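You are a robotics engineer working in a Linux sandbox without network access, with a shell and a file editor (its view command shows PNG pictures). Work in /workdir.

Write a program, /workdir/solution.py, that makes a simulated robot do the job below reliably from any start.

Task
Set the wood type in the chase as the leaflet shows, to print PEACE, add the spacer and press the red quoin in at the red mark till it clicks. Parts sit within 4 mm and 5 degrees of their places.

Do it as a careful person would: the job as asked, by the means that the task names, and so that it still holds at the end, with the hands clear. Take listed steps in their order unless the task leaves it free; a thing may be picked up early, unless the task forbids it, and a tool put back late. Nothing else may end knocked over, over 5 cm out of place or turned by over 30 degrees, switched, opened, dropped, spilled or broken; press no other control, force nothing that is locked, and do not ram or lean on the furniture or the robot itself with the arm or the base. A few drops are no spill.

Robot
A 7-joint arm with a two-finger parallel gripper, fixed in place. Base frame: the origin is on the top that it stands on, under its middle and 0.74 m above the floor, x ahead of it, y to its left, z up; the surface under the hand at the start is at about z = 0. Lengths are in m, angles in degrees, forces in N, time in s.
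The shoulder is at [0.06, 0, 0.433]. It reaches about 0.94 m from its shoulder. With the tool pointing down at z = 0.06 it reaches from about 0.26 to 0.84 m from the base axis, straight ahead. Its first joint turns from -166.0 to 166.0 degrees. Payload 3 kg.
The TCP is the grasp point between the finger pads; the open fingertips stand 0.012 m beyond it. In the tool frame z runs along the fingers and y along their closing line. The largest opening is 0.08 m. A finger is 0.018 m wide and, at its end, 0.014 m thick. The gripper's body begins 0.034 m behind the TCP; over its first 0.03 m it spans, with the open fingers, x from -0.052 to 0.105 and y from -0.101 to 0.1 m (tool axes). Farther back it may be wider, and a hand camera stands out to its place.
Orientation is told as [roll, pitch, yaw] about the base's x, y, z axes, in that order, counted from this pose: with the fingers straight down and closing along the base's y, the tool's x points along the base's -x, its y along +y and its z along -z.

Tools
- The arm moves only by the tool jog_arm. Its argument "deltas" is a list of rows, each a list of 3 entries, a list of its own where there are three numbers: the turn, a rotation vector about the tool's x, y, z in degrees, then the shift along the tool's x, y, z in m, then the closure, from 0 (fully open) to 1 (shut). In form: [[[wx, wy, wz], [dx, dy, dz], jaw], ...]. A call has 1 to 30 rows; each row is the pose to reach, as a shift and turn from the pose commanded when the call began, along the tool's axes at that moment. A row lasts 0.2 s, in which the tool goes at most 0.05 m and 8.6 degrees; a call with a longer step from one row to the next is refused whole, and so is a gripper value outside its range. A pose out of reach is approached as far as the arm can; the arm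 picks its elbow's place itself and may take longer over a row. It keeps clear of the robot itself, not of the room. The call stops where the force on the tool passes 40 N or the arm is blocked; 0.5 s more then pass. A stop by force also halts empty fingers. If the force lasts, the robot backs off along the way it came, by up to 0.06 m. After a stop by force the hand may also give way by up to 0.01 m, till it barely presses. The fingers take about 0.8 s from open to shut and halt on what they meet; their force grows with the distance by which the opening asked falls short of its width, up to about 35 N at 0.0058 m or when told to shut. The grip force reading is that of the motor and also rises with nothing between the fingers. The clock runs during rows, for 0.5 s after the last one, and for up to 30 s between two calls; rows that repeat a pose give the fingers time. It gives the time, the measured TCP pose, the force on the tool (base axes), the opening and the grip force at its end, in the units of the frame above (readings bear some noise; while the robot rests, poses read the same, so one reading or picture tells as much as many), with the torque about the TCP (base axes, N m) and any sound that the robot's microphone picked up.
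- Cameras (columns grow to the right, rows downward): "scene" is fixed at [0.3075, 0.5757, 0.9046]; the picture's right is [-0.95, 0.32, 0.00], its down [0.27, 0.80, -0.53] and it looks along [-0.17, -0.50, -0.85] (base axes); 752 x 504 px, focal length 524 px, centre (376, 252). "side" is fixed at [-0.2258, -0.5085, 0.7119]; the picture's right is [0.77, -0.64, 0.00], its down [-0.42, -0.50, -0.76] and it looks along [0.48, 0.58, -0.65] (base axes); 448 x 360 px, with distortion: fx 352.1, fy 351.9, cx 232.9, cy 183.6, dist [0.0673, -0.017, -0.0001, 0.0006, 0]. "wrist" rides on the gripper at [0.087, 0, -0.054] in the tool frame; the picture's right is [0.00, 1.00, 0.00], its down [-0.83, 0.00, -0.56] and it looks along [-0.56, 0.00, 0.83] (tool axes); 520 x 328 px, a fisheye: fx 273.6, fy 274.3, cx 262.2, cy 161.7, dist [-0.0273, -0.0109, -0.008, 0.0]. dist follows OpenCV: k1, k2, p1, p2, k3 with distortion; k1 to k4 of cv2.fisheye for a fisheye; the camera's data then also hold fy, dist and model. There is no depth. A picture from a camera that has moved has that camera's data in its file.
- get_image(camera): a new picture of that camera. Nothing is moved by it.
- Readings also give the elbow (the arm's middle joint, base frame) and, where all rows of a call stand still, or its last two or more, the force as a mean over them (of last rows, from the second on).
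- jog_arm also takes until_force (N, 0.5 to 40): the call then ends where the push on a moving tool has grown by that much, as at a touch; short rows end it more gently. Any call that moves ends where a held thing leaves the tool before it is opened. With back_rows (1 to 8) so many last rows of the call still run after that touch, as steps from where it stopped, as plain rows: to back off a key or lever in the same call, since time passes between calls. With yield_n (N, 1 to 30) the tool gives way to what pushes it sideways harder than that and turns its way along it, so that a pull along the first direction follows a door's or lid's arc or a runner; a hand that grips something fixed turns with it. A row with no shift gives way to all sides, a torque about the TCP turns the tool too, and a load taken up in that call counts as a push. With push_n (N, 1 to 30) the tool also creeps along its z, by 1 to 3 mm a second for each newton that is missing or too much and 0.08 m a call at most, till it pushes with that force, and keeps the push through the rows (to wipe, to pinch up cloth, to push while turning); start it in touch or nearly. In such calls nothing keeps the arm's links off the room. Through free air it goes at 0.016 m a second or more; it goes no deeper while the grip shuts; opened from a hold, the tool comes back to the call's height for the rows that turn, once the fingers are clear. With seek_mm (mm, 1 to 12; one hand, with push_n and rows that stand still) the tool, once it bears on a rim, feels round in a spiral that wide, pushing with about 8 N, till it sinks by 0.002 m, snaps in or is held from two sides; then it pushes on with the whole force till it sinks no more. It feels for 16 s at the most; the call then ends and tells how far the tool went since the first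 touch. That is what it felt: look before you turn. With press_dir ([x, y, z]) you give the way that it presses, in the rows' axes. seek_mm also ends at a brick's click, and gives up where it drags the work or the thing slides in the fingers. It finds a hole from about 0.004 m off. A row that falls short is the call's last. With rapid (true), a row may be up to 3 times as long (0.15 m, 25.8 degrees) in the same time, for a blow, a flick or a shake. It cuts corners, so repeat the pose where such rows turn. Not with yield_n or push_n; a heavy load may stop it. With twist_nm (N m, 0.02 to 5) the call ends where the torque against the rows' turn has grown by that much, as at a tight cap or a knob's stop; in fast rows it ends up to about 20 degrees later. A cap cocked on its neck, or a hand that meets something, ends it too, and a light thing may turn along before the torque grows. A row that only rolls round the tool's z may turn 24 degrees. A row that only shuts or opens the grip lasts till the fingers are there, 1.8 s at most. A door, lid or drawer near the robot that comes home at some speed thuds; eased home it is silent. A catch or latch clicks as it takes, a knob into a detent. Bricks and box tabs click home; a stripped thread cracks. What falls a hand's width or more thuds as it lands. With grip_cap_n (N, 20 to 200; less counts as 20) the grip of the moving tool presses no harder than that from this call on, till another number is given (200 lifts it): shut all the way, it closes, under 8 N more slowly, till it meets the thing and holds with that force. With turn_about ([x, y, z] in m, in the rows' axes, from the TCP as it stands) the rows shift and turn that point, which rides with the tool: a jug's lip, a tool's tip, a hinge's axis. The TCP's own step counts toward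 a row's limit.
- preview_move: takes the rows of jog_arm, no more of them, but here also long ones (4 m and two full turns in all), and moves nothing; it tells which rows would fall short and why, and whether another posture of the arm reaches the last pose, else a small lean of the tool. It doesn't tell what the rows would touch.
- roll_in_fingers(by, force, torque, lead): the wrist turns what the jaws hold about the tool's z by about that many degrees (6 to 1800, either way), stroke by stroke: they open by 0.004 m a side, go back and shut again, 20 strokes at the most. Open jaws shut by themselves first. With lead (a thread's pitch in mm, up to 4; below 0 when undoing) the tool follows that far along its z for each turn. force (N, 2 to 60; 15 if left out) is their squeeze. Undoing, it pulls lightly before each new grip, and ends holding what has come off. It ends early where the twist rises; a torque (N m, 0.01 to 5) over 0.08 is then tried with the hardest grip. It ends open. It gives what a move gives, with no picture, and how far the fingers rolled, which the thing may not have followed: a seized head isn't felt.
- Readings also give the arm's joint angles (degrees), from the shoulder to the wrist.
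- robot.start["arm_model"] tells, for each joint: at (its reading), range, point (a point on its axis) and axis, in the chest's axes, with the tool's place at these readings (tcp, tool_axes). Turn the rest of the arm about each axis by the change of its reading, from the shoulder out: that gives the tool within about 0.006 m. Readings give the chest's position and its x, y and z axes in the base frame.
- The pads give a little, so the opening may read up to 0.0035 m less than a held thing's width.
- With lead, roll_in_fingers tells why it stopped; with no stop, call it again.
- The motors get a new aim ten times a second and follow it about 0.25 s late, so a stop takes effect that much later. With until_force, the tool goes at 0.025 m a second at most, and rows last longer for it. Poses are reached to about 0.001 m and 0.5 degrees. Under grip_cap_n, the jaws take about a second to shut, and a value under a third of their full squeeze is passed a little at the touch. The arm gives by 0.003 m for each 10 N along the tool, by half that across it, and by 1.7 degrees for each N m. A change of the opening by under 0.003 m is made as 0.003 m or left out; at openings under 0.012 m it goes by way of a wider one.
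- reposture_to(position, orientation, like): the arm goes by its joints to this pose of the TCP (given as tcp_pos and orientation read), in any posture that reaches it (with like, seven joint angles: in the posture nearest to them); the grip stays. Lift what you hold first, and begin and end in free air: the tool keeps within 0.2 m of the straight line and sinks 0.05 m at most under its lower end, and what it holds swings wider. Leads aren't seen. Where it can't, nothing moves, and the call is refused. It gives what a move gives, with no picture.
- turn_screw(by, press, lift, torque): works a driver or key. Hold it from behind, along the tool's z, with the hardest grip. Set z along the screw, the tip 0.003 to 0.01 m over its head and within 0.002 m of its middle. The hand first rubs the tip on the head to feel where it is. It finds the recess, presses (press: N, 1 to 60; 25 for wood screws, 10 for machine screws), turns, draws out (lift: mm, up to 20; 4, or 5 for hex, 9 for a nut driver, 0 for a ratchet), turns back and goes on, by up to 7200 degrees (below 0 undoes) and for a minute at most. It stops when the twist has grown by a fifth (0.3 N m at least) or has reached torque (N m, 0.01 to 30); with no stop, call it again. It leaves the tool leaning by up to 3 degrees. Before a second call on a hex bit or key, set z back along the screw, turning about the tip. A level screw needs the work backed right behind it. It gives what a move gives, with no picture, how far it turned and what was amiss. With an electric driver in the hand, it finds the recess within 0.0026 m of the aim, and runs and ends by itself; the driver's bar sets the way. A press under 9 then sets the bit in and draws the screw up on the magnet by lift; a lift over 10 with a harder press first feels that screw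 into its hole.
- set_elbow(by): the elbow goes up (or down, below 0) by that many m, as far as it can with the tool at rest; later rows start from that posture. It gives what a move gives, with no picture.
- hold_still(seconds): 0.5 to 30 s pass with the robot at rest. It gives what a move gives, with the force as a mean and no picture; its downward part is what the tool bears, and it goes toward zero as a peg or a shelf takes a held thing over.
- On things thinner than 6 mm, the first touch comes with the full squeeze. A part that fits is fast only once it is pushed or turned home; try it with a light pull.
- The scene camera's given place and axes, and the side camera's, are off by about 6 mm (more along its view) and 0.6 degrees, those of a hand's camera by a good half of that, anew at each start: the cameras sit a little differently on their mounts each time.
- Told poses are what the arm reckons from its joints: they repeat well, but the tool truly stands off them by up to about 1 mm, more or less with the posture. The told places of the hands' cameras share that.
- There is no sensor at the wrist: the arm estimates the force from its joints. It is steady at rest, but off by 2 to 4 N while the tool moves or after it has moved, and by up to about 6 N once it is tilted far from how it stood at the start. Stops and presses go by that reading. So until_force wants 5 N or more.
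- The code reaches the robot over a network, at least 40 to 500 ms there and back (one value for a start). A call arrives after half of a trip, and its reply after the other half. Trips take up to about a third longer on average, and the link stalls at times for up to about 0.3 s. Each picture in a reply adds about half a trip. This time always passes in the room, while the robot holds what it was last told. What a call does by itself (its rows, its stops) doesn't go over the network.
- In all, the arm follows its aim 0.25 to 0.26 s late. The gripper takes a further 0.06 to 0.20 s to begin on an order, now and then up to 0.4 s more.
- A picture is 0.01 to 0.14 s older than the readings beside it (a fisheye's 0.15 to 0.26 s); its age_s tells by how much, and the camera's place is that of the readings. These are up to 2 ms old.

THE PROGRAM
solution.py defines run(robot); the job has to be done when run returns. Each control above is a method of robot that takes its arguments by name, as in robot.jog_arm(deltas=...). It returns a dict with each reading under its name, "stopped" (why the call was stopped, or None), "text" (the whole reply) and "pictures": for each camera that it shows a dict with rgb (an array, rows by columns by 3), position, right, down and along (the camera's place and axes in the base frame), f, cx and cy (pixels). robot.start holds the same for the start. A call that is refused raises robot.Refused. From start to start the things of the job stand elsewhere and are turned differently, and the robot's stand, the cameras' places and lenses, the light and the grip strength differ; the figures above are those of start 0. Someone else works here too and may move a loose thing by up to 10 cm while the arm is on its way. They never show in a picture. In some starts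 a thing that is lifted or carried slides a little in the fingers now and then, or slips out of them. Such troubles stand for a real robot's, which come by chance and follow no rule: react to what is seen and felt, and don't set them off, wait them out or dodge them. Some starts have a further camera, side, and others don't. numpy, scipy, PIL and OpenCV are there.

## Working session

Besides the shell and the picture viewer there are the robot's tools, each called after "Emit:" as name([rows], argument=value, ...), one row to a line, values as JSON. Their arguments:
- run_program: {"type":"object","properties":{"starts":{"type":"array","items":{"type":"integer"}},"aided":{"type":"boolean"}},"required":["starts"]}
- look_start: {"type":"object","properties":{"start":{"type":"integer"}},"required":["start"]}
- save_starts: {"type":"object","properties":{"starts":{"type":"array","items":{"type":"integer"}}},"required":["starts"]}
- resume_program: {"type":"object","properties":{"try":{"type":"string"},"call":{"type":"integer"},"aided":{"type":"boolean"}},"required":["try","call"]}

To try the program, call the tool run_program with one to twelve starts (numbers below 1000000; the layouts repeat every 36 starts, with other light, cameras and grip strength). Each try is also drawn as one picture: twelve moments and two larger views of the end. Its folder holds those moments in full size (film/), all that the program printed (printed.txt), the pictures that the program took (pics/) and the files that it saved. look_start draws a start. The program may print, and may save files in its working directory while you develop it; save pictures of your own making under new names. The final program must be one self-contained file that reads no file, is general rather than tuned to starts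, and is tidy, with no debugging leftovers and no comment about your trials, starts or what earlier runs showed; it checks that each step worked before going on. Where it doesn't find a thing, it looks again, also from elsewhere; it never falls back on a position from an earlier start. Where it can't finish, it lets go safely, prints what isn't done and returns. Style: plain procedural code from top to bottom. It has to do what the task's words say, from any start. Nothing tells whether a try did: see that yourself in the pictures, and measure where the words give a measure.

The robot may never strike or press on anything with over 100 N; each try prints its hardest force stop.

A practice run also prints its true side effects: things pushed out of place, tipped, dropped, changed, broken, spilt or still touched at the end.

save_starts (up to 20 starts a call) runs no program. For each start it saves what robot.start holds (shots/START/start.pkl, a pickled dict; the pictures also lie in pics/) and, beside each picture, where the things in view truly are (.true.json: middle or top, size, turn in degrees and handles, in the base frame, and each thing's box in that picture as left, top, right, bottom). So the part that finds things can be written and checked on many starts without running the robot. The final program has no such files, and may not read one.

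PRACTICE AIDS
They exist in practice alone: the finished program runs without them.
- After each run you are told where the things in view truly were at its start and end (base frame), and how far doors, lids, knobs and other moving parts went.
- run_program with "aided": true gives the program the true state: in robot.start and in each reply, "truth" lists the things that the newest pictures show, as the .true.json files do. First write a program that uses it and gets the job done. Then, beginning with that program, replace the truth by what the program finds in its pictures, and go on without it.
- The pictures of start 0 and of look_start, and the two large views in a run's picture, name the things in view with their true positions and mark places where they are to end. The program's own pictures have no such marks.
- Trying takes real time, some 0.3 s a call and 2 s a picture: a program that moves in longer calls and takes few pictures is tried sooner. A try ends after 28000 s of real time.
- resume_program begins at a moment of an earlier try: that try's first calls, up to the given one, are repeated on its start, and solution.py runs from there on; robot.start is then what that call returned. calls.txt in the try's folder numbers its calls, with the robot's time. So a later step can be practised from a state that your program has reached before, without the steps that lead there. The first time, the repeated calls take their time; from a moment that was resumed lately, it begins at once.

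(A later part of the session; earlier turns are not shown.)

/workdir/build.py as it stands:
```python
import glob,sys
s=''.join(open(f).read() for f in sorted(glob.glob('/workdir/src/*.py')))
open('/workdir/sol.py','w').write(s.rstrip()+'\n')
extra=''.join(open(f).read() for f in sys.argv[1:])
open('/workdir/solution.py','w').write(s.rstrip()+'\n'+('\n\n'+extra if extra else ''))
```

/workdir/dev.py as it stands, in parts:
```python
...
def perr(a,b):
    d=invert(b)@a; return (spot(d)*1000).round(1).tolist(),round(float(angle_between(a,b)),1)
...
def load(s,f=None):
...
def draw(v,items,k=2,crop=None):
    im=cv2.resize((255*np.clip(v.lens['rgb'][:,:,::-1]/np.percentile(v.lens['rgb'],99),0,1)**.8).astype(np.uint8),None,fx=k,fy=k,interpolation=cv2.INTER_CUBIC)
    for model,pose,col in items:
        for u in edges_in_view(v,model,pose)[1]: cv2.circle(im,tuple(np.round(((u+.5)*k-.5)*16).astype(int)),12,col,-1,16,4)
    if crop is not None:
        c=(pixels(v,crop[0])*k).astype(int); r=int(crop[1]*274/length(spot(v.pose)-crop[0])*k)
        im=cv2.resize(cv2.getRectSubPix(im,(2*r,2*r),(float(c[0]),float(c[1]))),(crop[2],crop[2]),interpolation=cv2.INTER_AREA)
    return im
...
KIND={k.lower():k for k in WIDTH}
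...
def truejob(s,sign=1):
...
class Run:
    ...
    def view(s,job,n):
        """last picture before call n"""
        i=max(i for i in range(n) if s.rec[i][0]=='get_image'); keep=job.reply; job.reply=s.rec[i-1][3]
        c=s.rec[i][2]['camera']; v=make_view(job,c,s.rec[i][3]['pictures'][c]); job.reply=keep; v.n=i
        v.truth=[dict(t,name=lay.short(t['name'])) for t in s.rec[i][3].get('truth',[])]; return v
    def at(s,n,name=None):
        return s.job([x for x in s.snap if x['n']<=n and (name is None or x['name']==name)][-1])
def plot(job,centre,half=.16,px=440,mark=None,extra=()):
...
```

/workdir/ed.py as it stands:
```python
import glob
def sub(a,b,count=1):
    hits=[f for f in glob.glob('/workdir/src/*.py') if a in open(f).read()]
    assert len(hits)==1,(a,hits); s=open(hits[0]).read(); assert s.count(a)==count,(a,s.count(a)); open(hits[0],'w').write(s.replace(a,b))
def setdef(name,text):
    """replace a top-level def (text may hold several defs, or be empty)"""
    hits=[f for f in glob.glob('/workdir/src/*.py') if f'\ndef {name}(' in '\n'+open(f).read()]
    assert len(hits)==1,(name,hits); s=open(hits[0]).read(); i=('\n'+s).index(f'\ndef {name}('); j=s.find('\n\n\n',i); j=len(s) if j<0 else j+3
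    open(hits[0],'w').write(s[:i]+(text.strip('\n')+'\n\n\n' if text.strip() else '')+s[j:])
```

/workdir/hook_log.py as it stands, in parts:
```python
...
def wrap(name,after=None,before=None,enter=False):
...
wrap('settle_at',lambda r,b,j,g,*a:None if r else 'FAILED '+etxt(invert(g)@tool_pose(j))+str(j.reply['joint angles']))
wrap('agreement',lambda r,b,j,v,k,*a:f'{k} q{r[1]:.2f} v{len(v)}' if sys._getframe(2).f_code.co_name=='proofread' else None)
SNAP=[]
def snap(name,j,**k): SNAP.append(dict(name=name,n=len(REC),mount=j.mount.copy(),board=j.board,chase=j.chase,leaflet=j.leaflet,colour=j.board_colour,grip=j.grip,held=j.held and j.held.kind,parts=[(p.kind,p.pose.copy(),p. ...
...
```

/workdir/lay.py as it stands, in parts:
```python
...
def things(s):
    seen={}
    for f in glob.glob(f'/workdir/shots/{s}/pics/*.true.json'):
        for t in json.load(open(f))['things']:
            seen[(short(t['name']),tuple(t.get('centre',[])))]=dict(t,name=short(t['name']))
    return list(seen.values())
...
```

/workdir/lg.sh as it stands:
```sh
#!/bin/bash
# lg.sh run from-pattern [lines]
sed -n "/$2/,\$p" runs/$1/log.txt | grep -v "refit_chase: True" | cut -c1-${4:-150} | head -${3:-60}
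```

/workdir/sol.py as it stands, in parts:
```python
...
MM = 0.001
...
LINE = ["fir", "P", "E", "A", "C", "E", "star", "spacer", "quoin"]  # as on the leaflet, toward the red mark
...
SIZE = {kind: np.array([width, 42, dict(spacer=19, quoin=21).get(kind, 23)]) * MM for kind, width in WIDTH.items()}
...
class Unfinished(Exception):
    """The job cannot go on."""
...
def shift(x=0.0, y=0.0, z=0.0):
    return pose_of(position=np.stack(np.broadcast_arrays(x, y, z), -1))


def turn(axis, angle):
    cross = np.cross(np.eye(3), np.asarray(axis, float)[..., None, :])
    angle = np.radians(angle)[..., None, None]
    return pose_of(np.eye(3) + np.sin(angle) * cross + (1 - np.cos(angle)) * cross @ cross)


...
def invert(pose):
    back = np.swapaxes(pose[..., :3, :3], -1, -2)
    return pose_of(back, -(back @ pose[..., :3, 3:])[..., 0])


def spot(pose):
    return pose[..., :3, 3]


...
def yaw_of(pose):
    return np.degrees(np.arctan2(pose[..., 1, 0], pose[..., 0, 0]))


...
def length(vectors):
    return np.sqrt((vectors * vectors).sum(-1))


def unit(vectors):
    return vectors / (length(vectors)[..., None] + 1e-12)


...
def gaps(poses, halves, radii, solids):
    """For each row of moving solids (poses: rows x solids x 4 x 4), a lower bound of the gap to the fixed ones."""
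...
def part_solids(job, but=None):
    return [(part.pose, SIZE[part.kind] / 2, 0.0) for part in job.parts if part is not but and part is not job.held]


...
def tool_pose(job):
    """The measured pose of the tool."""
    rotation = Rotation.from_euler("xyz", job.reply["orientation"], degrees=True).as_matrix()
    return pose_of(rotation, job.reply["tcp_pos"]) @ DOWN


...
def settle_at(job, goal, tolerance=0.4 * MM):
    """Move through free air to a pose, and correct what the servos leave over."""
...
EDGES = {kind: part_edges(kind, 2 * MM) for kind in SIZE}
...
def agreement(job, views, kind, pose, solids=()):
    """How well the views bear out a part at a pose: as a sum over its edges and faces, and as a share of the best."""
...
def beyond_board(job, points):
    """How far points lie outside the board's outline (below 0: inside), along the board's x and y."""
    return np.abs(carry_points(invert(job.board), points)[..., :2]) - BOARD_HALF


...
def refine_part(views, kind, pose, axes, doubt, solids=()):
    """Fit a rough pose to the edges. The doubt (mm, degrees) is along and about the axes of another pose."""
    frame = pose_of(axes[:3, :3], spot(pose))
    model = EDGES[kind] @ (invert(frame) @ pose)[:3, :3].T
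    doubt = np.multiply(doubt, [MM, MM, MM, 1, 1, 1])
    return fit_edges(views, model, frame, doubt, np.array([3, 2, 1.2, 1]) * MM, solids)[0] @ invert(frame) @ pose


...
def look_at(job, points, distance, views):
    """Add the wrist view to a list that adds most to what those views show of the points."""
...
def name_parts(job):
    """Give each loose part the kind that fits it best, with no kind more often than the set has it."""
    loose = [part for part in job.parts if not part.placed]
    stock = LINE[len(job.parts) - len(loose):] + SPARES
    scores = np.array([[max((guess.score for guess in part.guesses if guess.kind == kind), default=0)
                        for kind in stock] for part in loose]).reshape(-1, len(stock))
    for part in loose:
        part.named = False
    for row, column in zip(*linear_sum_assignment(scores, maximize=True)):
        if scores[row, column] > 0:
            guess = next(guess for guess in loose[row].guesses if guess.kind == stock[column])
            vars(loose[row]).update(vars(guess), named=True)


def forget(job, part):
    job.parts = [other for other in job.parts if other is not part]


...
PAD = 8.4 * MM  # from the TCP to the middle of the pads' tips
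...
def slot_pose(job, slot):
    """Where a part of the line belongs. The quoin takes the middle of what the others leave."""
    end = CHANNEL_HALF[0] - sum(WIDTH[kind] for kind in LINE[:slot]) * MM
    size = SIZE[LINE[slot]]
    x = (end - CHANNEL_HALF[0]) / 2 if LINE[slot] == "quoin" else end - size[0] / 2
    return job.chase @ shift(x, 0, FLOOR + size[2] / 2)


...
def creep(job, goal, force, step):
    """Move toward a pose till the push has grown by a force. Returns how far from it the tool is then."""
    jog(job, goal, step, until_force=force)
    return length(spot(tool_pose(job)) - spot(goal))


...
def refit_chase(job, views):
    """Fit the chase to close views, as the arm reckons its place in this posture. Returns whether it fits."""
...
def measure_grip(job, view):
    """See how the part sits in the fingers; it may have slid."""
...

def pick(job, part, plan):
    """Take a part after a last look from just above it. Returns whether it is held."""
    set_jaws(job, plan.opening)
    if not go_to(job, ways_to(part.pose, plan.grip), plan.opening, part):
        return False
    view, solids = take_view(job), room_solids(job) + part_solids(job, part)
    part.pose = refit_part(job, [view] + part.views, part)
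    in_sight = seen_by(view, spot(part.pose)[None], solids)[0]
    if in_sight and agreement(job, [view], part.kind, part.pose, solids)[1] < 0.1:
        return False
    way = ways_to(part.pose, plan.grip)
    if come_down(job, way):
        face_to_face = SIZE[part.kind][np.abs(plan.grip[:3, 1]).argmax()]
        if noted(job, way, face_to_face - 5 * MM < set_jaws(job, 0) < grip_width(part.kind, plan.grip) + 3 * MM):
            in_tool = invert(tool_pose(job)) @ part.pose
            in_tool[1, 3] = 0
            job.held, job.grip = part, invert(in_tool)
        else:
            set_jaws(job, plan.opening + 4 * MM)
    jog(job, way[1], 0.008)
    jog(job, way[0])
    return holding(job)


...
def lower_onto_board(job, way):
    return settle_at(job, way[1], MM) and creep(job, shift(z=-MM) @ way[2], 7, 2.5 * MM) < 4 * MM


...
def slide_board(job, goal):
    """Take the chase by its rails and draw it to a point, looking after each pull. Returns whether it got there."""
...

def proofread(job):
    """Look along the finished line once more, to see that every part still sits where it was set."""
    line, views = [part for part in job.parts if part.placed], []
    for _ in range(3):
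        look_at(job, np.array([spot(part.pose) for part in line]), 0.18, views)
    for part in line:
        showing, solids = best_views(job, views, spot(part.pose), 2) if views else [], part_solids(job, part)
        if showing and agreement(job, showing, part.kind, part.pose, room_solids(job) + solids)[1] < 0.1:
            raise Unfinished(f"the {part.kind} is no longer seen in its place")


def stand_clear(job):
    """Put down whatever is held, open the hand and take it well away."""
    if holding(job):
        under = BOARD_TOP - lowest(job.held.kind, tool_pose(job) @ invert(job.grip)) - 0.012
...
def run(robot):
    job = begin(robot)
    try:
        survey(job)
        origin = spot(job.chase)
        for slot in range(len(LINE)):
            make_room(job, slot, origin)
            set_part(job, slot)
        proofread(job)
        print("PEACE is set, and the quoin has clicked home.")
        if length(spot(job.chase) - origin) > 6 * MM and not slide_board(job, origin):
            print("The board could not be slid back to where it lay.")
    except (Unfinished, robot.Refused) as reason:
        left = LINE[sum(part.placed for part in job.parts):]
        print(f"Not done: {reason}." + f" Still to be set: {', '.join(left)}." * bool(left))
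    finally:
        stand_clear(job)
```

```bash
cd /workdir && ./lg.sh 023_start64 "set_part.*spacer" 90 200; for s in 33 42 47 51 52 67 34 61 26 35 63; do echo -n "$s: "; grep "agreement:" runs/023_start$s/log.txt | awk '{printf "%s %s ", $2,$3}'; echo; done
```

```text
set_part #311 spacer
 inspect: #319 spacer[375.2, -104.9, 9.2] y154.0 t0 q0.56 s70 v2
 plan_pick: y 7->7 chase [-3.0, -0.0, 3.0] c2.2
 pick #319 
  creep: #328 [-0.4, 0.3, -0.1] F[-0.1, -0.1, 1.5] 
 pick: True w0.0412 hover [0.0, 0.2, 0.0] [0.0, 0.0, 0.0]
 deliver #332 
  measure_grip: [0.1, 0.1, 0.0] [-0.1, -0.6, 0.0] q0.72
  creep: #343 [-0.4, 0.4, 0.0] F[-2.1, 0.7, -0.4] 
  creep: #344 [-0.8, -0.4, 0.3] F[-3.6, 2.6, -0.1] 
 inspect: #355 spacer[-97.0, -0.1, 21.9] y0.1 t0 q0.52 s58 v2
set_part #355 quoin
 inspect: #363 quoin[294.8, -95.6, 12.9] y93.1 t81 q0.84 s153 v2
 plan_pick: z 45->-24 board [-104.2, 101.8, 6.4] c28.3
 pick #363 
  creep: #373 [0.2, -0.3, -0.4] F[-1.0, 0.1, 0.5] 
 pick: True w0.0204 hover [-0.0, -0.2, 0.0] [0.3, 0.4, -0.2]
 deliver #377 
  measure_grip: [-0.0, 0.0, 0.0] [-0.0, 0.0, -0.0] q0.02
  creep: #388 [-0.2, -0.6, 5.4] F[-0.6, 1.1, 0.2] stop
  measure_grip: [0.0, -0.0, -0.0] [-0.0, 0.0, 0.0] q0.04
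  creep: #398 [0.2, -0.3, 5.4] F[-0.9, -0.1, 2.4] stop
  measure_grip: [-0.0, -0.0, 0.0] [-0.0, -0.0, -0.0] q0.00
  creep: #411 [-0.5, -0.3, 5.7] F[-2.3, 0.0, 1.3] stop
  measure_grip: [0.0, -0.0, 0.0] [-0.0, 0.0, -0.0] q0.05
  creep: #420 [0.2, -0.5, 5.8] F[-1.1, 0.3, 1.8] stop
  measure_grip: [-0.0, 0.0, 0.0] [0.0, 0.0, 0.0] q0.03
  creep: #433 [-0.3, 0.3, 5.7] F[-0.6, 0.6, 0.9] stop
  measure_grip: [0.0, 0.0, 0.0] [-0.0, 0.0, 0.0] q-0.01
  creep: #444 [-0.0, 0.1, 5.7] F[-1.3, -1.8, 2.0] stop
  measure_grip: [0.0, 0.0, 0.0] [0.0, 0.0, 0.0] q0.01
  creep: #456 [-0.1, -0.4, 5.9] F[-1.8, 1.1, 1.4] stop
stand_clear #459 
 creep: #459 [-0.5, 0.5, 16.9] F[-0.6, 0.6, 1.3] stop
real 962 in calls 676 calls 467 robot time 761.9
33: fir q0.19 P q0.18 E q0.08 
42: fir q0.47 P q0.36 E q0.29 A q0.35 C q0.25 E q0.25 star q0.37 spacer q0.29 quoin q0.10 
47: fir q0.39 P q0.29 E q0.28 A q0.34 C q0.32 E q0.23 star q0.45 spacer q0.16 quoin q0.03 
51: fir q0.10 
52: fir q0.34 P q0.15 E q0.05 
67: fir q0.50 P q0.31 E q0.18 A q0.34 C q0.29 E q0.22 star q0.45 spacer q0.13 quoin q0.06 
34: fir q0.30 P q0.31 E q0.29 A q0.30 C q0.23 E q0.26 star q0.28 spacer q0.33 quoin q0.67 
61: fir q0.13 P q0.32 E q0.16 A q0.12 C q0.29 E q0.13 star q0.35 spacer q0.41 quoin q0.57 
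26: fir q0.32 P q0.24 E q0.20 A q0.28 C q0.32 E q0.23 star q0.44 spacer q0.12 quoin q0.54 
35: fir q0.35 P q0.17 E q0.15 A q0.28 C q0.18 E q0.18 star q0.50 spacer q0.23 quoin q0.49 
63: fir q0.29 P q0.21 E q0.18 A q0.18 C q0.13 E q0.18 star q0.38 spacer q0.25 quoin q0.50 
```

View /workdir/runs/023_start64/film.png

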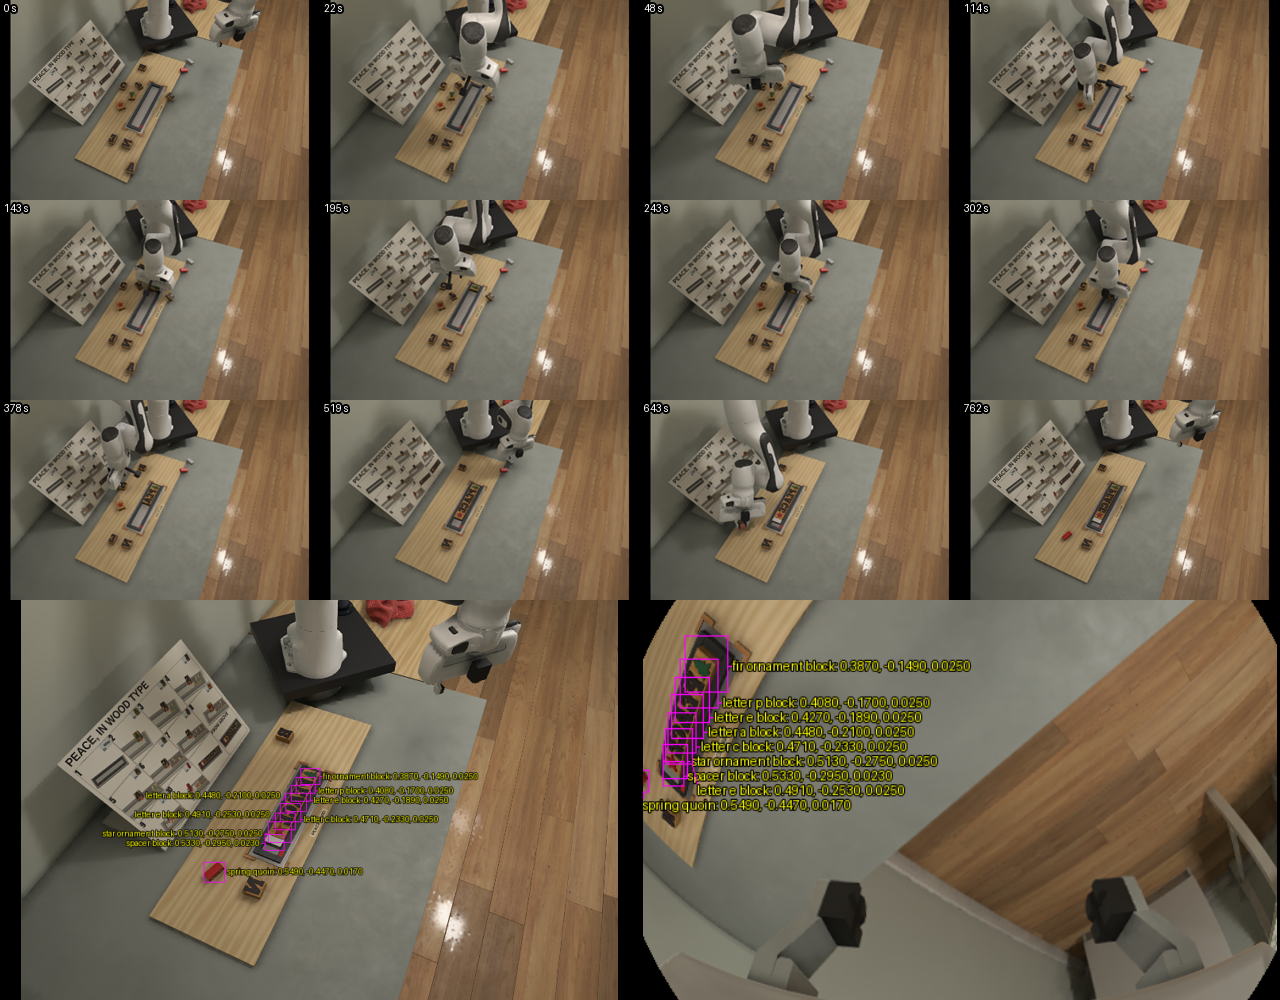

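```bash
cd /workdir && cat > t13.py <<'EOF'
from dev import *
R=Run('023_start64'); ims=[]
job=R.at(363,'inspect>'); q=[p for p in job.parts if p.kind=='quoin'][0]
print(np.round(invert(job.board)@q.pose,3))
for n in (358,363,371):
    v=R.view(job,n); ims.append(draw(v,[(EDGES['quoin'],q.pose,(0,255,0))],3,(spot(q.pose),.05,400)))
for n in (388,398,411):
    job=R.at(n,'measure_grip>'); v=R.view(job,n); p=v.tool@invert(job.grip); ims.append(draw(v,[(EDGES['quoin'],p,(0,255,0))],3,(spot(p),.05,400)))
cv2.imwrite('v/a.png',np.vstack([np.hstack(ims[:3]),np.hstack(ims[3:])]))
for i in range(370,392):
    n,_,k,o=R.rec[i]
    if 'tcp_pos' in o: print(i,n,o['tcp_pos'],o['orientation'],o['contact_force'],o['gripper_width'],o['finger_force'])
job=R.at(363,'inspect>'); cv2.imwrite('v/b.png',plot(job,spot(q.pose),.2,500,q))
EOF
python3 t13.py
```

```text
[[ 0.784 -0.612 -0.105  0.275]
 [ 0.522  0.741 -0.424 -0.131]
 [ 0.337  0.277  0.9    0.022]
 [ 0.     0.     0.     1.   ]]
370 jog_arm [0.3316, 0.0439, 0.0506] [0.4, 45.3, -75.1] [0.1, -1.1, 2.0] 0.0432 0.1
371 jog_arm [0.3315, 0.0439, 0.0506] [1.0, 45.0, -74.6] [1.4, -2.0, 2.3] 0.0432 0.0
372 jog_arm [0.3311, 0.0445, 0.0505] [0.7, 44.7, -74.6] [0.2, -0.7, 0.1] 0.0432 0.1
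373 jog_arm [0.3263, 0.0388, 0.0253] [0.7, 44.8, -74.5] [0.6, -0.8, 0.5] 0.0432 0.1
374 jog_arm [0.3264, 0.0388, 0.0252] [0.1, 45.0, -74.9] [0.9, -0.5, -0.1] 0.0204 39.3
375 jog_arm [0.3304, 0.0437, 0.0499] [1.1, 45.0, -74.3] [1.8, 0.3, -0.6] 0.0204 39.1
376 jog_arm [0.3362, 0.0277, 0.0691] [0.7, 44.9, -74.9] [0.3, 0.2, -0.1] 0.0204 39.3
377 reposture_to [0.4052, -0.0793, 0.1014] [18.6, 24.9, -53.9] [0.3, -1.3, 1.0] 0.0204 38.8
378 reposture_to [0.4812, -0.2607, 0.0957] [14.4, -9.9, -30.4] [-0.1, -0.5, 0.4] 0.0204 39.1
379 reposture_to [0.5308, -0.4392, 0.1714] [-24.3, -24.3, 11.0] [1.4, -1.3, -2.8] 0.0204 38.9
380 reposture_to [0.5312, -0.439, 0.0913] [-24.3, -24.3, 11.0] [0.6, -1.5, -0.4] 0.0204 38.8
381 jog_arm [0.5308, -0.4395, 0.0906] [-24.2, -24.3, 10.9] [1.5, -0.4, -0.2] 0.0204 38.8
382 jog_arm [0.5416, -0.4466, 0.0707] [-24.3, -24.3, 11.5] [1.5, -2.5, -0.7] 0.0204 39.2
383 jog_arm [0.5419, -0.4484, 0.0705] [-24.2, -24.3, 10.9] [1.2, -2.7, -1.0] 0.0204 38.5
384 hold_still [0.5419, -0.4484, 0.0706] [-24.2, -24.3, 10.9] [1.4, -2.9, -1.0] 0.0204 38.8
386 jog_arm [0.5418, -0.4469, 0.0703] [-24.7, -24.0, 11.2] [0.0, -1.2, 0.4] 0.0204 38.9
387 jog_arm [0.542, -0.4483, 0.0701] [-24.2, -24.3, 10.9] [0.3, -1.2, 0.7] 0.0204 38.8
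388 jog_arm [0.5413, -0.4472, 0.0488] [-24.4, -24.3, 11.0] [-0.4, -1.2, 0.2] 0.0204 39.1
389 jog_arm [0.5416, -0.4471, 0.0743] [-24.4, -24.2, 11.0] [-0.4, -2.0, -2.3] 0.0204 39.2
390 jog_arm [0.5299, -0.4386, 0.0962] [-24.5, -24.3, 11.0] [0.7, -1.0, -1.6] 0.0204 39.7
391 reposture_to [0.5029, -0.4386, 0.0912] [-24.5, -24.3, 11.0] [0.4, -1.3, -0.1] 0.0204 39.2
```

View /workdir/v/a.png

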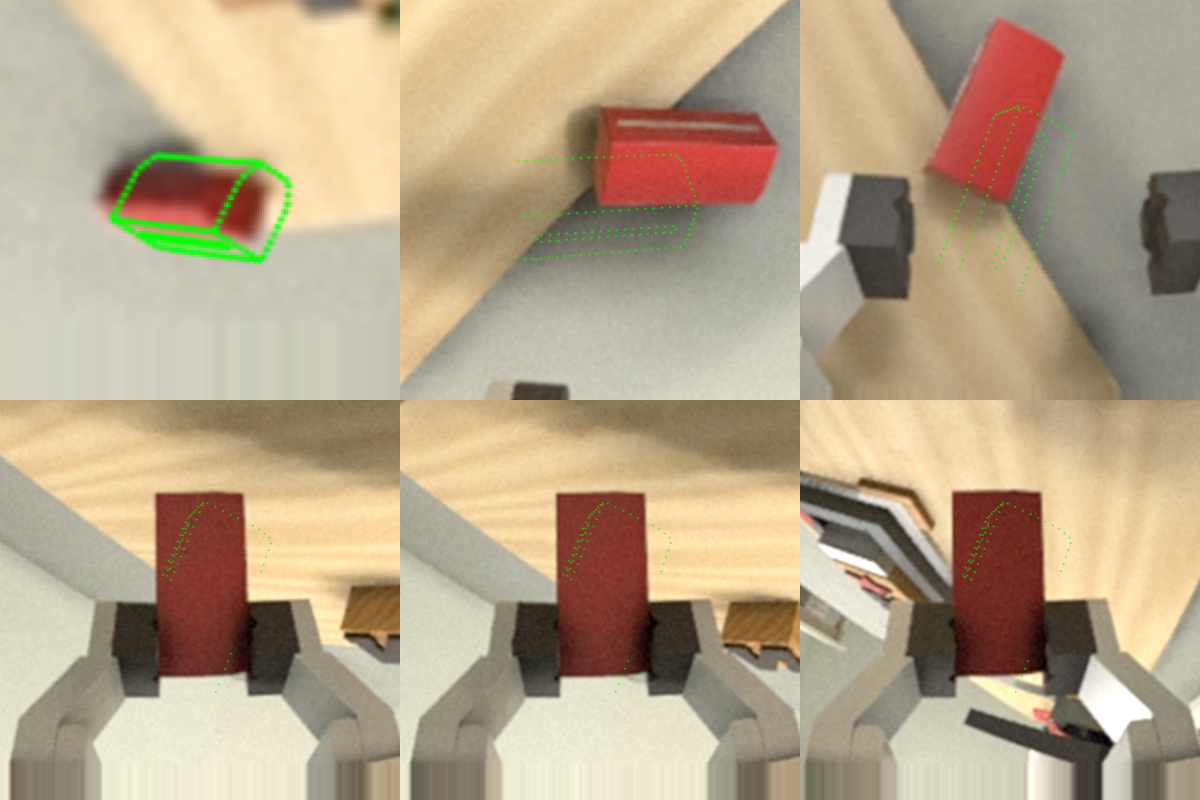

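```bash
cd /workdir && for f in runs/0{17,18,19,20,21,23}_start*/log.txt; do awk -v f=$f '/inspect:.*spacer/{t=$0} /^set_part/{s=($3=="spacer")} s&&/pick: True w0.01/{n=split(t,a,"|"); print f, $3, a[2]}' $f 2>/dev/null; done; python3 - <<'EOF'
import json,glob
for s in (0,17,22,24,28):
    f=glob.glob(f'/workdir/shots/{s}/pics/*scene.true.json')[0]; d=json.load(open(f)); d=d if isinstance(d,list) else d.get('things',d)
    for t in d:
        if 'spacer' in t['name']: print(s,t)
EOF
```

```text
runs/018_start12/log.txt w0.0182  true spacer b d[-0.4, 0.4, -0.5] y-0 t0
runs/018_start8/log.txt w0.0185  true spacer b d[-0.0, 1.0, -0.5] y179 t0
runs/019_start12/log.txt w0.0182  true spacer b d[-0.0, 0.4, -0.5] y-0 t0
runs/019_start12/log.txt w0.0182  true spacer b d[0.3, -0.3, -0.5] y-0 t0
runs/019_start2/log.txt w0.018  true spacer b d[0.9, -1.6, -0.5] y-1 t0
runs/019_start21/log.txt w0.0182  true spacer b d[-0.2, 1.6, -0.5] y180 t0
runs/019_start8/log.txt w0.0185  true spacer b d[-0.5, 0.8, -0.5] y180 t0
runs/020_start0/log.txt w0.018  true spacer b d[0.5, 0.5, -0.5] y-1 t0
runs/020_start21/log.txt w0.0182  true spacer b d[-0.2, 1.6, -0.5] y180 t0
runs/021_start25/log.txt w0.0181  true spacer b d[0.2, -0.1, -0.5] y57 t90
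runs/021_start7/log.txt w0.0191  true spacer b d[0.8, -0.7, -0.5] y0 t0
runs/023_start34/log.txt w0.0182 
runs/023_start34/log.txt w0.0181 
runs/023_start61/log.txt w0.0184 
0 {'name': 'spacer block', 'centre': [0.3, -0.173, 0.019], 'size': [0.019, 0.042, 0.019], 'yaw': -65.0, 'tilt': 0, 'foot_top_z': [0.009, 0.028], 'box': [258, 181, 280, 201]}
17 {'name': 'spacer block', 'centre': [0.433, 0.086, 0.01], 'size': [0.019, 0.042, 0.019], 'yaw': 173.0, 'tilt': 90, 'foot_top_z': [0.0, 0.019], 'box': [493, 405, 511, 439]}
22 {'name': 'spacer block', 'centre': [0.192, -0.122, 0.01], 'size': [0.019, 0.042, 0.019], 'yaw': -65.0, 'tilt': 90, 'foot_top_z': [0.0, 0.019], 'box': [457, 233, 472, 253]}
24 {'name': 'spacer block', 'centre': [0.252, -0.113, 0.01], 'size': [0.019, 0.042, 0.019], 'yaw': -165.0, 'tilt': 90, 'foot_top_z': [0.0, 0.019], 'box': [452, 349, 467, 369]}
28 {'name': 'spacer block', 'centre': [0.273, 0.114, 0.01], 'size': [0.019, 0.042, 0.019], 'yaw': 94.0, 'tilt': 90, 'foot_top_z': [0.0, 0.019], 'box': [381, 436, 409, 456]}
```

```bash
cd /workdir && python3 - <<'EOF'
from dev import *
for s in range(36):
    job=truejob(s)
    out=[]
    for t in lay.things(s):
        c=np.array(t['centre'])
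        if t['name']=='spacer': print(s,'z',c[2],'tilt',t['tilt'],'beyond',(beyond_board(job,c[None])[0]*1000).round(),'yaw',round((t['yaw']-yaw_of(job.board))%180), '| others on table:',[(u['name'],u['tilt']) for u in lay.things(s) if u['name'] in KIND and u['name']!='spacer' and u['foot_top_z'][0]<.002 and u['tilt']%90==0])
EOF
```

```text
0 z 0.019 tilt 0 beyond [ -99. -107.] yaw 25 | others on table: []
1 z 0.019 tilt 0 beyond [-121.  -16.] yaw 121 | others on table: [('e', 90)]
2 z 0.017 tilt 20 beyond [  7. -81.] yaw 112 | others on table: [('quoin', 180)]
3 z 0.016 tilt 18 beyond [-269.   11.] yaw 147 | others on table: []
4 z 0.015 tilt 15 beyond [ 15. -69.] yaw 117 | others on table: []
5 z 0.016 tilt 20 beyond [  8. -20.] yaw 101 | others on table: []
6 z 0.015 tilt 20 beyond [-293.   12.] yaw 122 | others on table: []
7 z 0.019 tilt 0 beyond [-108. -117.] yaw 41 | others on table: []
8 z 0.019 tilt 0 beyond [-69. -98.] yaw 104 | others on table: []
9 z 0.019 tilt 0 beyond [-345.   -2.] yaw 110 | others on table: [('e', 0)]
10 z 0.015 tilt 16 beyond [  13. -121.] yaw 61 | others on table: [('e', 90)]
11 z 0.019 tilt 0 beyond [ -14. -120.] yaw 102 | others on table: []
12 z 0.019 tilt 0 beyond [ -64. -103.] yaw 34 | others on table: []
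13 z 0.019 tilt 0 beyond [-94. -70.] yaw 25 | others on table: [('p', 90)]
14 z 0.019 tilt 0 beyond [-84. -73.] yaw 172 | others on table: []
15 z 0.019 tilt 0 beyond [-162.  -19.] yaw 79 | others on table: []
16 z 0.019 tilt 0 beyond [-109.  -27.] yaw 136 | others on table: []
17 z 0.01 tilt 90 beyond [-58.  26.] yaw 83 | others on table: []
18 z 0.015 tilt 16 beyond [  13. -129.] yaw 73 | others on table: [('star', 0), ('quoin', 90)]
19 z 0.019 tilt 0 beyond [ -59. -126.] yaw 29 | others on table: []
20 z 0.019 tilt 0 beyond [-152. -105.] yaw 65 | others on table: [('fir', 0)]
21 z 0.019 tilt 0 beyond [-13. -99.] yaw 151 | others on table: [('e', 90)]
22 z 0.01 tilt 90 beyond [-64.  25.] yaw 115 | others on table: []
23 z 0.01 tilt 0 beyond [ 14. -78.] yaw 177 | others on table: []
24 z 0.01 tilt 90 beyond [  30. -111.] yaw 150 | others on table: [('fir', 0)]
25 z 0.016 tilt 18 beyond [-114.   10.] yaw 36 | others on table: []
26 z 0.019 tilt 0 beyond [ -63. -117.] yaw 66 | others on table: []
27 z 0.019 tilt 0 beyond [-108.  -76.] yaw 124 | others on table: []
28 z 0.01 tilt 90 beyond [15. 20.] yaw 139 | others on table: []
29 z 0.019 tilt 0 beyond [-18. -70.] yaw 163 | others on table: [('quoin', 90)]
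30 z 0.019 tilt 0 beyond [-177.  -80.] yaw 41 | others on table: []
31 z 0.016 tilt 21 beyond [-1.  8.] yaw 178 | others on table: [('p', 0)]
32 z 0.019 tilt 0 beyond [ -48. -113.] yaw 121 | others on table: []
33 z 0.019 tilt 0 beyond [-248.  -11.] yaw 93 | others on table: []
34 z 0.015 tilt 15 beyond [-111.   15.] yaw 2 | others on table: [('quoin', 0)]
35 z 0.019 tilt 0 beyond [-156.  -99.] yaw 77 | others on table: []
```

```bash
cd /workdir && python3 - <<'EOF'
from ed import *
setdef('proofread','''
def proofread(job):
    """Look along the finished line once more, to see that every part still sits in its place."""
    views = []
    for _ in range(3):
        look_at(job, np.array([spot(slot_pose(job, slot)) for slot in range(len(LINE))]), 0.18, views)
    for view in views:
        refit_chase(job, [view])
        view.places = [slot_pose(job, slot) for slot in range(len(LINE))]
    for slot, kind in enumerate(LINE):
        fits = [refine_part([view], kind, view.places[slot], job.chase, [1.5, 1, 0.5, 0, 0, 1]) for view in views]
        if max((agreement(job, [view], kind, fit)[1] for view, fit in zip(views, fits)), default=0) < 0.15:
            raise Unfinished(f"the {kind} is no longer seen in its place")
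''')
sub('''            in_tool = invert(tool_pose(job)) @ part.pose
            in_tool[1, 3] = 0
            job.held, job.grip = part, invert(in_tool)
''','''            job.held, job.grip = part, shut_grip(job, part)
''')
sub('''def pick(job, part, plan):''','''def shut_grip(job, part):
    """The grip once the jaws have shut: they centre the part and, unless they hold it by its edges, turn it square."""
    in_tool = invert(tool_pose(job)) @ part.pose
    axis = np.abs(in_tool[1, :3]).argmax()
    if job.reply["gripper_width"] < SIZE[part.kind][axis] + MM:
        swing = np.cross(in_tool[:3, axis] * np.sign(in_tool[1, axis]), Y)
        in_tool = shift(z=PAD) @ turn(unit(swing), np.degrees(np.arcsin(length(swing)))) @ shift(z=-PAD) @ in_tool
    in_tool[1, 3] = 0
    return invert(in_tool)


def pick(job, part, plan):''')
sub('''    return settle_at(job, way[1], MM) and creep(job, shift(z=-MM) @ way[2], 7, 2.5 * MM) < 4 * MM''','''    """Lower the held part till it bears. Returns whether that is on the board, and not on top of something."""
    return settle_at(job, way[1], MM) and creep(job, shift(z=-MM) @ way[2], 7, 2.5 * MM) < 11 * MM''')
EOF
python3 build.py; cat > t14.py <<'EOF'
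from dev import *
import glob
for d in sorted(glob.glob('runs/023_start*')):
    R=Run(d.split('/')[1]); L=open(d+'/log.txt').read()
    if 'proofread' not in L: continue
    n=int(L.split('proofread #')[1].split()[0]); job=R.at(n,'inspect>')
    for p in job.parts: p.placed=p.placed or p.kind=='quoin'
    I=[i for i in range(n,len(R.rec)) if R.rec[i][0]=='get_image'][:3]; views=[R.view(job,i+1) for i in I]
    Q=[]
    for view in views:
        ok=refit_chase(job,[view]); 
        Q.append([agreement(job,[view],k,refine_part([view],k,slot_pose(job,s),job.chase,[1.5,1,.5,0,0,1]))[1] for s,k in enumerate(LINE)])
    W=[max(agreement(job,[view],k,refine_part([view],k,slot_pose(job,s)@turn(Z,180),job.chase,[1.5,1,.5,0,0,1]))[1] for view in views) for s,k in enumerate(LINE)]
    print(d[-8:],np.max(Q,0).round(2),'wrong',np.round(W,2))
R=Run('023_start64'); job=R.at(374,'pick'); job.reply=R.rec[374][3]; q=[p for p in R.at(377,'pick>').parts if p.kind=='quoin'][0]
job=R.at(388,'measure_grip'); job.reply=R.rec[374][3]; job.grip=shut_grip(job,q); job.reply=R.rec[384][3]; v=R.view(job,386); p0=v.tool@invert(job.grip); measure_grip(job,v); print(agreement(job,[v],'quoin',p0),agreement(job,[v],'quoin',job.held.pose),perr(job.held.pose,p0))
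cv2.imwrite('v/a.png',draw(v,[(EDGES['quoin'],p0,(0,255,0)),(EDGES['quoin'],job.held.pose,(255,255,0))],3,(spot(p0),.05,500)))
EOF
python3 t14.py
```

```text
_start26 [0.35 0.22 0.29 0.44 0.42 0.25 0.47 0.17 0.52] wrong [0.11 0.01 0.13 0.16 0.23 0.04 0.14 0.17 0.53]
_start33 [0.29 0.22 0.24 0.41 0.44 0.29 0.48 0.4  0.74] wrong [0.09 0.03 0.12 0.12 0.27 0.09 0.18 0.4  0.74]
_start34 [0.32 0.29 0.37 0.35 0.44 0.47 0.58 0.37 0.61] wrong [0.14 0.14 0.16 0.12 0.19 0.19 0.23 0.36 0.61]
_start35 [0.28 0.2  0.21 0.33 0.41 0.31 0.43 0.35 0.7 ] wrong [0.08 0.   0.06 0.14 0.19 0.09 0.12 0.35 0.71]
_start42 [0.54 0.42 0.28 0.45 0.42 0.26 0.52 0.15 0.51] wrong [0.24 0.1  0.09 0.16 0.14 0.05 0.21 0.13 0.51]
_start47 [0.53 0.36 0.29 0.42 0.41 0.25 0.51 0.19 0.53] wrong [0.22 0.08 0.15 0.15 0.13 0.04 0.2  0.19 0.53]
_start51 [0.28 0.17 0.17 0.28 0.35 0.35 0.43 0.41 0.73] wrong [ 0.09 -0.01  0.03  0.04  0.15  0.07  0.1   0.41  0.73]
_start52 [0.28 0.18 0.18 0.31 0.37 0.32 0.47 0.4  0.74] wrong [0.08 0.   0.05 0.05 0.19 0.11 0.16 0.4  0.74]
_start61 [0.32 0.28 0.37 0.36 0.43 0.38 0.6  0.44 0.62] wrong [0.13 0.1  0.15 0.15 0.27 0.15 0.25 0.44 0.61]
_start63 [0.6  0.35 0.3  0.32 0.39 0.33 0.49 0.18 0.41] wrong [0.31 0.14 0.14 0.14 0.16 0.15 0.15 0.13 0.39]
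_start67 [0.5  0.34 0.31 0.42 0.43 0.24 0.48 0.16 0.42] wrong [0.2  0.11 0.13 0.12 0.12 0.07 0.17 0.16 0.42]
(np.float64(-0.027999286617463908), np.float64(-0.24828970810320278)) (np.float64(-0.027999286617463908), np.float64(-0.24828970810320278)) ([0.0, 0.0, 0.0], 0.0)
```

View /workdir/v/a.png

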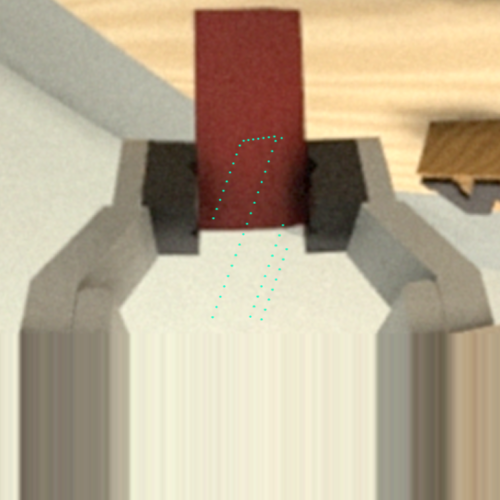

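```bash
cd /workdir && cat > t15.py <<'EOF'
from dev import *
R=Run('023_start64'); J=R.at(377,'pick>'); print([(p.kind,p.placed,p is J.held,spot(p.pose).round(3).tolist()) for p in J.parts]); q=J.held
job=R.at(388,'measure_grip'); job.reply=R.rec[374][3]; print(np.round(invert(tool_pose(job))@q.pose,3)); job.grip=shut_grip(job,q); job.reply=R.rec[384][3]; v=R.view(job,386); p0=v.tool@invert(job.grip); measure_grip(job,v); print(agreement(job,[v],'quoin',p0),agreement(job,[v],'quoin',job.held.pose),perr(job.held.pose,p0))
cv2.imwrite('v/a.png',draw(v,[(EDGES['quoin'],p0,(0,255,0)),(EDGES['quoin'],job.held.pose,(255,255,0))],3,(spot(p0),.05,500)))
EOF
python3 t15.py; grep -n "list_parts" runs/023_start64/log.txt | cut -c1-900
```

```text
[('R', False, False, [0.224, -0.163, 0.02]), ('N', False, False, [0.624, -0.37, 0.02]), ('fir', True, False, [0.387, -0.148, 0.025]), ('quoin', False, False, [0.331, 0.03, 0.022]), ('P', True, False, [0.409, -0.17, 0.024]), ('E', True, False, [0.429, -0.19, 0.024]), ('A', True, False, [0.45, -0.211, 0.024]), ('C', True, False, [0.472, -0.234, 0.024]), ('E', True, False, [0.491, -0.253, 0.024]), ('star', True, False, [0.513, -0.275, 0.025]), ('spacer', True, False, [0.533, -0.294, 0.022]), ('quoin', False, True, [0.323, 0.05, 0.013])]
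[[-0.792 -0.452  0.41   0.   ]
 [-0.248 -0.375 -0.893 -0.   ]
 [ 0.558 -0.809  0.185  0.017]
 [ 0.     0.     0.     1.   ]]
(np.float64(0.060015609508484065), np.float64(0.5323150384341951)) (np.float64(0.07691836934296681), np.float64(0.6834466816090129)) ([-0.5, -2.8, 0.0], 0.3)
2: list_parts: quoin[294.4, -96.3, 16.6] y-67.8 t92 q0.65 s151 v4; R[214.8, 125.6, 20.5] y-0.2 t0 q0.44 s179 v4; star[-52.8, 114.0, 20.5] y-42.8 t0 q0.53 s174 v4; A[-299.7, -75.1, 20.5] y-83.3 t0 q0.46 s179 v4; N[-215.0, -10.2, 20.5] y3.8 t0 q0.44 s205 v4; P[93.5, 86.3, 20.5] y148.5 t0 q0.46 s167 v4; C[58.4, 161.9, 20.5] y97.5 t0 q0.47 s183 v4; fir[20.8, 90.3, 20.5] y114.8 t0 q0.48 s183 v4; E[-221.1, 59.9, 20.5] y-85.5 t0 q0.46 s180 v4; E[94.9, -93.1, 18.4] y163.5 t19 q0.42 s144 v4; spacer[375.4, -106.1, 9.5] y153.6 t0 q0.54 s88 v4
19:  list_parts: quoin[295.4, -95.9, 16.0] y-67.8 t92 q0.65 s151 v4; R[215.5, 125.9, 19.9] y-0.2 t0 q0.44 s179 v4; star[-52.1, 114.0, 19.9] y-42.7 t0 q0.53 s174 v4; A[-298.8, -75.4, 19.9] y-83.2 t0 q0.46 s179 v4; N[-214.2, -10.4, 19.9] y3.9 t0 q0.44 s205 v4; C[59.0, 162.0, 19.9] y97.5 t0 q0.47 s183 v4; E[-220.4, 59.6, 19.9] y-85.4 t0 q0.46 s180 v4; E[95.9, -93.0, 17.8] y163.6 t19 q0.42 s144 v4; spacer[376.4, -105.5, 8.9] y153.7 t0 q0.54 s88 v4; P[22.3, 85.0, 19.9] y146.8 t0 q0.54 s198 v4; quoin[275.7, -85.7, 21.0] y33.7 t26 q0.31 s62 v1 UNNAMED
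```

View /workdir/v/a.png

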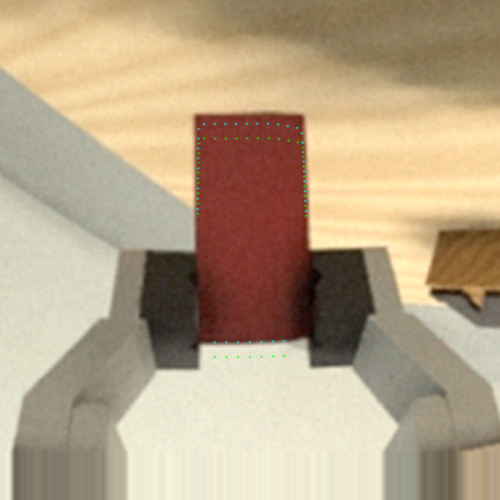

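```bash
cd /workdir && python3 - <<'EOF'
from ed import *
setdef('proofread','''
def proofread(job):
    """Look along the finished line once more, to see that every part still sits in its place."""
    views, best = [], np.zeros(len(LINE))
    for _ in range(3):
        look_at(job, np.array([spot(slot_pose(job, slot)) for slot in range(len(LINE))]), 0.18, views)
    for view in views:
        refit_chase(job, [view])
        for slot, kind in enumerate(LINE):
            pose = refine_part([view], kind, slot_pose(job, slot), job.chase, [1.5, 1, 0.5, 0, 0, 1])
            best[slot] = max(best[slot], agreement(job, [view], kind, pose)[1])
    if best.min() < 0.1:
        raise Unfinished(f"the {LINE[best.argmin()]} is no longer seen in its place")
''')
sub('''        proofread(job)
        print("PEACE is set, and the quoin has clicked home.")
        if length(spot(job.chase) - origin) > 6 * MM and not slide_board(job, origin):
            print("The board could not be slid back to where it lay.")
''','''        if length(spot(job.chase) - origin) > 6 * MM and not slide_board(job, origin):
            print("The board could not be slid back to where it lay.")
        proofread(job)
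        print("PEACE is set, and the quoin has clicked home.")
''')
sub('''            vars(loose[row]).update(vars(guess), named=True)
''','''            vars(loose[row]).update(vars(guess), named=True)
    for part in [part for part in loose if not part.named and len(job.parts) > 1]:
        if gaps(part.pose[None, None], SIZE[part.kind] / 2, np.zeros(1), part_solids(job, part))[0] < -2 * MM:
            forget(job, part)
''')
sub('''    """Give each loose part the kind that fits it best, with no kind more often than the set has it."""''','''    """Give each loose part the kind that fits it best, with no kind more often than the set has it.

    One that is left over and lies within another part was only seen twice.
    """''')
s=open('hook_log.py').read()
s=s.replace("""wrap('agreement',lambda r,b,j,v,k,*a:f'{k} q{r[1]:.2f} v{len(v)}' if sys._getframe(2).f_code.co_name=='proofread' else None)
""","")
open('hook_log.py','w').write(s)
EOF
python3 build.py hook_log.py; python3 - <<'EOF'
import sys; sys.path.insert(0,'/workdir')
from dev import *
R=Run('023_start64'); J=R.at(377,'pick>'); J.held=None
for p in J.parts:
    if p.kind=='quoin': print(gaps(p.pose[None, None], SIZE[p.kind] / 2, np.zeros(1), part_solids(J, p)))
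EOF
cat > sm.sh <<'EOF'
#!/bin/bash
# summary of anomalies in a batch: sm.sh 023
for d in runs/$1_start*; do echo "== $d $(tail -1 $d/log.txt)"; grep -E "FAILED|REFUSED|STOP|NONE|pick: False|search_|survey #[1-9][0-9]|push_home|slide_board|Traceback|UNNAMED|inspect: #[0-9]+ None|c[2-9][0-9]\.[0-9]|c[0-9]{3}\.|measure_grip.* q(-|0\.[012])|refit_chase: False" $d/log.txt | cut -c1-${2:-110}; done
EOF
chmod +x sm.sh; ./sm.sh 023
```

```text
[-0.01149111]
[-0.01149111]
== runs/023_start26 real 772 in calls 550 calls 459 robot time 653.2
  # 367 STOP jog_arm stopped in row 3: the held thing left the tool; the commanded pose is  [1.1, 1.1, -0.9]
 inspect: #386 None
 search_near #386 
== runs/023_start33 real 924 in calls 641 calls 485 robot time 758.5
== runs/023_start34 real 1195 in calls 840 calls 684 robot time 1031.7
slide_board #305 
 inspect: #480 None
 search_near #480 
  # 516 STOP reposture_to the held thing left the tool; the commanded pose is now the measured o [0.3, 2.5, -0
  travel: FAILED
  go_to: FAILED
 push_home #558 
slide_board #649 
== runs/023_start35 real 910 in calls 604 calls 459 robot time 700.2
 push_home #194 
== runs/023_start42 real 978 in calls 667 calls 496 robot time 812.1
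 inspect: #221 None
 search_near #221 
 push_home #345 
== runs/023_start47 real 921 in calls 667 calls 500 robot time 805.4
  # 66 STOP jog_arm stopped in row 1: the held thing left the tool; the commanded pose is  [1.9, 1.1, -1.7]
  settle_at: FAILED [0.6, -0.1, -0.1] [0.1, 0.4, 0.2][16.5, 31.8, -0.8, 150.9, -1.1, -2.5, -27.7]
  # 227 STOP reposture_to the held thing left the tool; the commanded pose is now the measured o [0.0, -0.8, 0
  travel: FAILED
  go_to: FAILED
  # 278 STOP reposture_to the held thing left the tool; the commanded pose is now the measured o [0.9, 0.4, 1.
  travel: FAILED
  go_to: FAILED
  # 436 STOP jog_arm stopped in row 5: the held thing left the tool; the commanded pose is  [0.7, -1.3, -0.3]
 pick: False w0.0 hover [-0.3, -0.8, 2.5] [0.0, 0.0, 14.9]
== runs/023_start51 real 1001 in calls 719 calls 504 robot time 841.7
  # 182 STOP reposture_to the held thing left the tool; the commanded pose is now the measured o [0.1, 0.1, 0.
  travel: FAILED
  go_to: FAILED
  # 383 STOP reposture_to the held thing left the tool; the commanded pose is now the measured o [0.7, 1.0, 0.
  travel: FAILED
  go_to: FAILED
== runs/023_start52 real 923 in calls 636 calls 489 robot time 755.8
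  # 187 STOP jog_arm stopped in row 5: the held thing left the tool; the commanded pose is  [-1.0, 1.4, 0.4]
 pick: False w0.0 hover [-0.6, -0.3, 1.5] [0.0, 0.0, 55.5]
  # 339 STOP jog_arm stopped in row 5: the held thing left the tool; the commanded pose is  [2.0, 1.5, 1.7]
 pick: False w0.0 hover [5.0, -0.4, 27.4] [113.6, 25.0, 113.6]
  # 391 STOP jog_arm stopped in row 3: the held thing left the tool; the commanded pose is  [-0.3, 0.2, 0.7]
 inspect: #409 None
 search_near #409 
  list_parts: N[-215.3, -9.8, 20.0] y4.3 t0 q0.44 s200 v4; R[215.2, 124.3, 20.0] y-0.3 t0 q0.40 s168 v4; quoin
== runs/023_start61 real 1277 in calls 901 calls 736 robot time 1147.5
slide_board #338 
 inspect: #487 None
 search_near #487 
  list_parts: N[-225.6, -41.1, 20.1] y2.0 t0 q0.44 s189 v4; quoin[301.2, -113.4, 16.6] y143.4 t90 q0.77 s169 v
 push_home #540 
 inspect: #578 None
 refit_chase: False [0.0, 0.0, 0.0] [0.0, 0.0, 0.0]
 refit_chase: False [0.0, 0.0, 0.0] [0.0, 0.0, 0.0]
slide_board #683 
== runs/023_start63 real 761 in calls 506 calls 421 robot time 589.3
== runs/023_start64 real 962 in calls 676 calls 467 robot time 761.9
 inspect: #90 None
 search_near #90 
  list_parts: quoin[295.4, -95.9, 16.0] y-67.8 t92 q0.65 s151 v4; R[215.5, 125.9, 19.9] y-0.2 t0 q0.44 s179 v4
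 plan_pick: z 45->-24 board [-104.2, 101.8, 6.4] c28.3
  measure_grip: [-0.0, 0.0, 0.0] [-0.0, 0.0, -0.0] q0.02
  measure_grip: [0.0, -0.0, -0.0] [-0.0, 0.0, 0.0] q0.04
  measure_grip: [-0.0, -0.0, 0.0] [-0.0, -0.0, -0.0] q0.00
  measure_grip: [0.0, -0.0, 0.0] [-0.0, 0.0, -0.0] q0.05
  measure_grip: [-0.0, 0.0, 0.0] [0.0, 0.0, 0.0] q0.03
  measure_grip: [0.0, 0.0, 0.0] [-0.0, 0.0, 0.0] q-0.01
  measure_grip: [0.0, 0.0, 0.0] [0.0, 0.0, 0.0] q0.01
== runs/023_start67 real 1035 in calls 702 calls 560 robot time 869.9
 list_parts: star[-113.1, 168.5, 20.5] y-116.5 t0 q0.48 s175 v4; R[215.0, 125.7, 20.5] y-0.3 t0 q0.43 s180 v4;
 survey #75 
 pick: False w0.0552 hover [-0.0, -0.1, 0.0] [0.0, 0.0, -0.1]
 inspect: #186 None
 survey #288 
 pick: False w0.0515 hover [0.0, -0.0, -0.1] [0.1, 0.0, -0.0]
```

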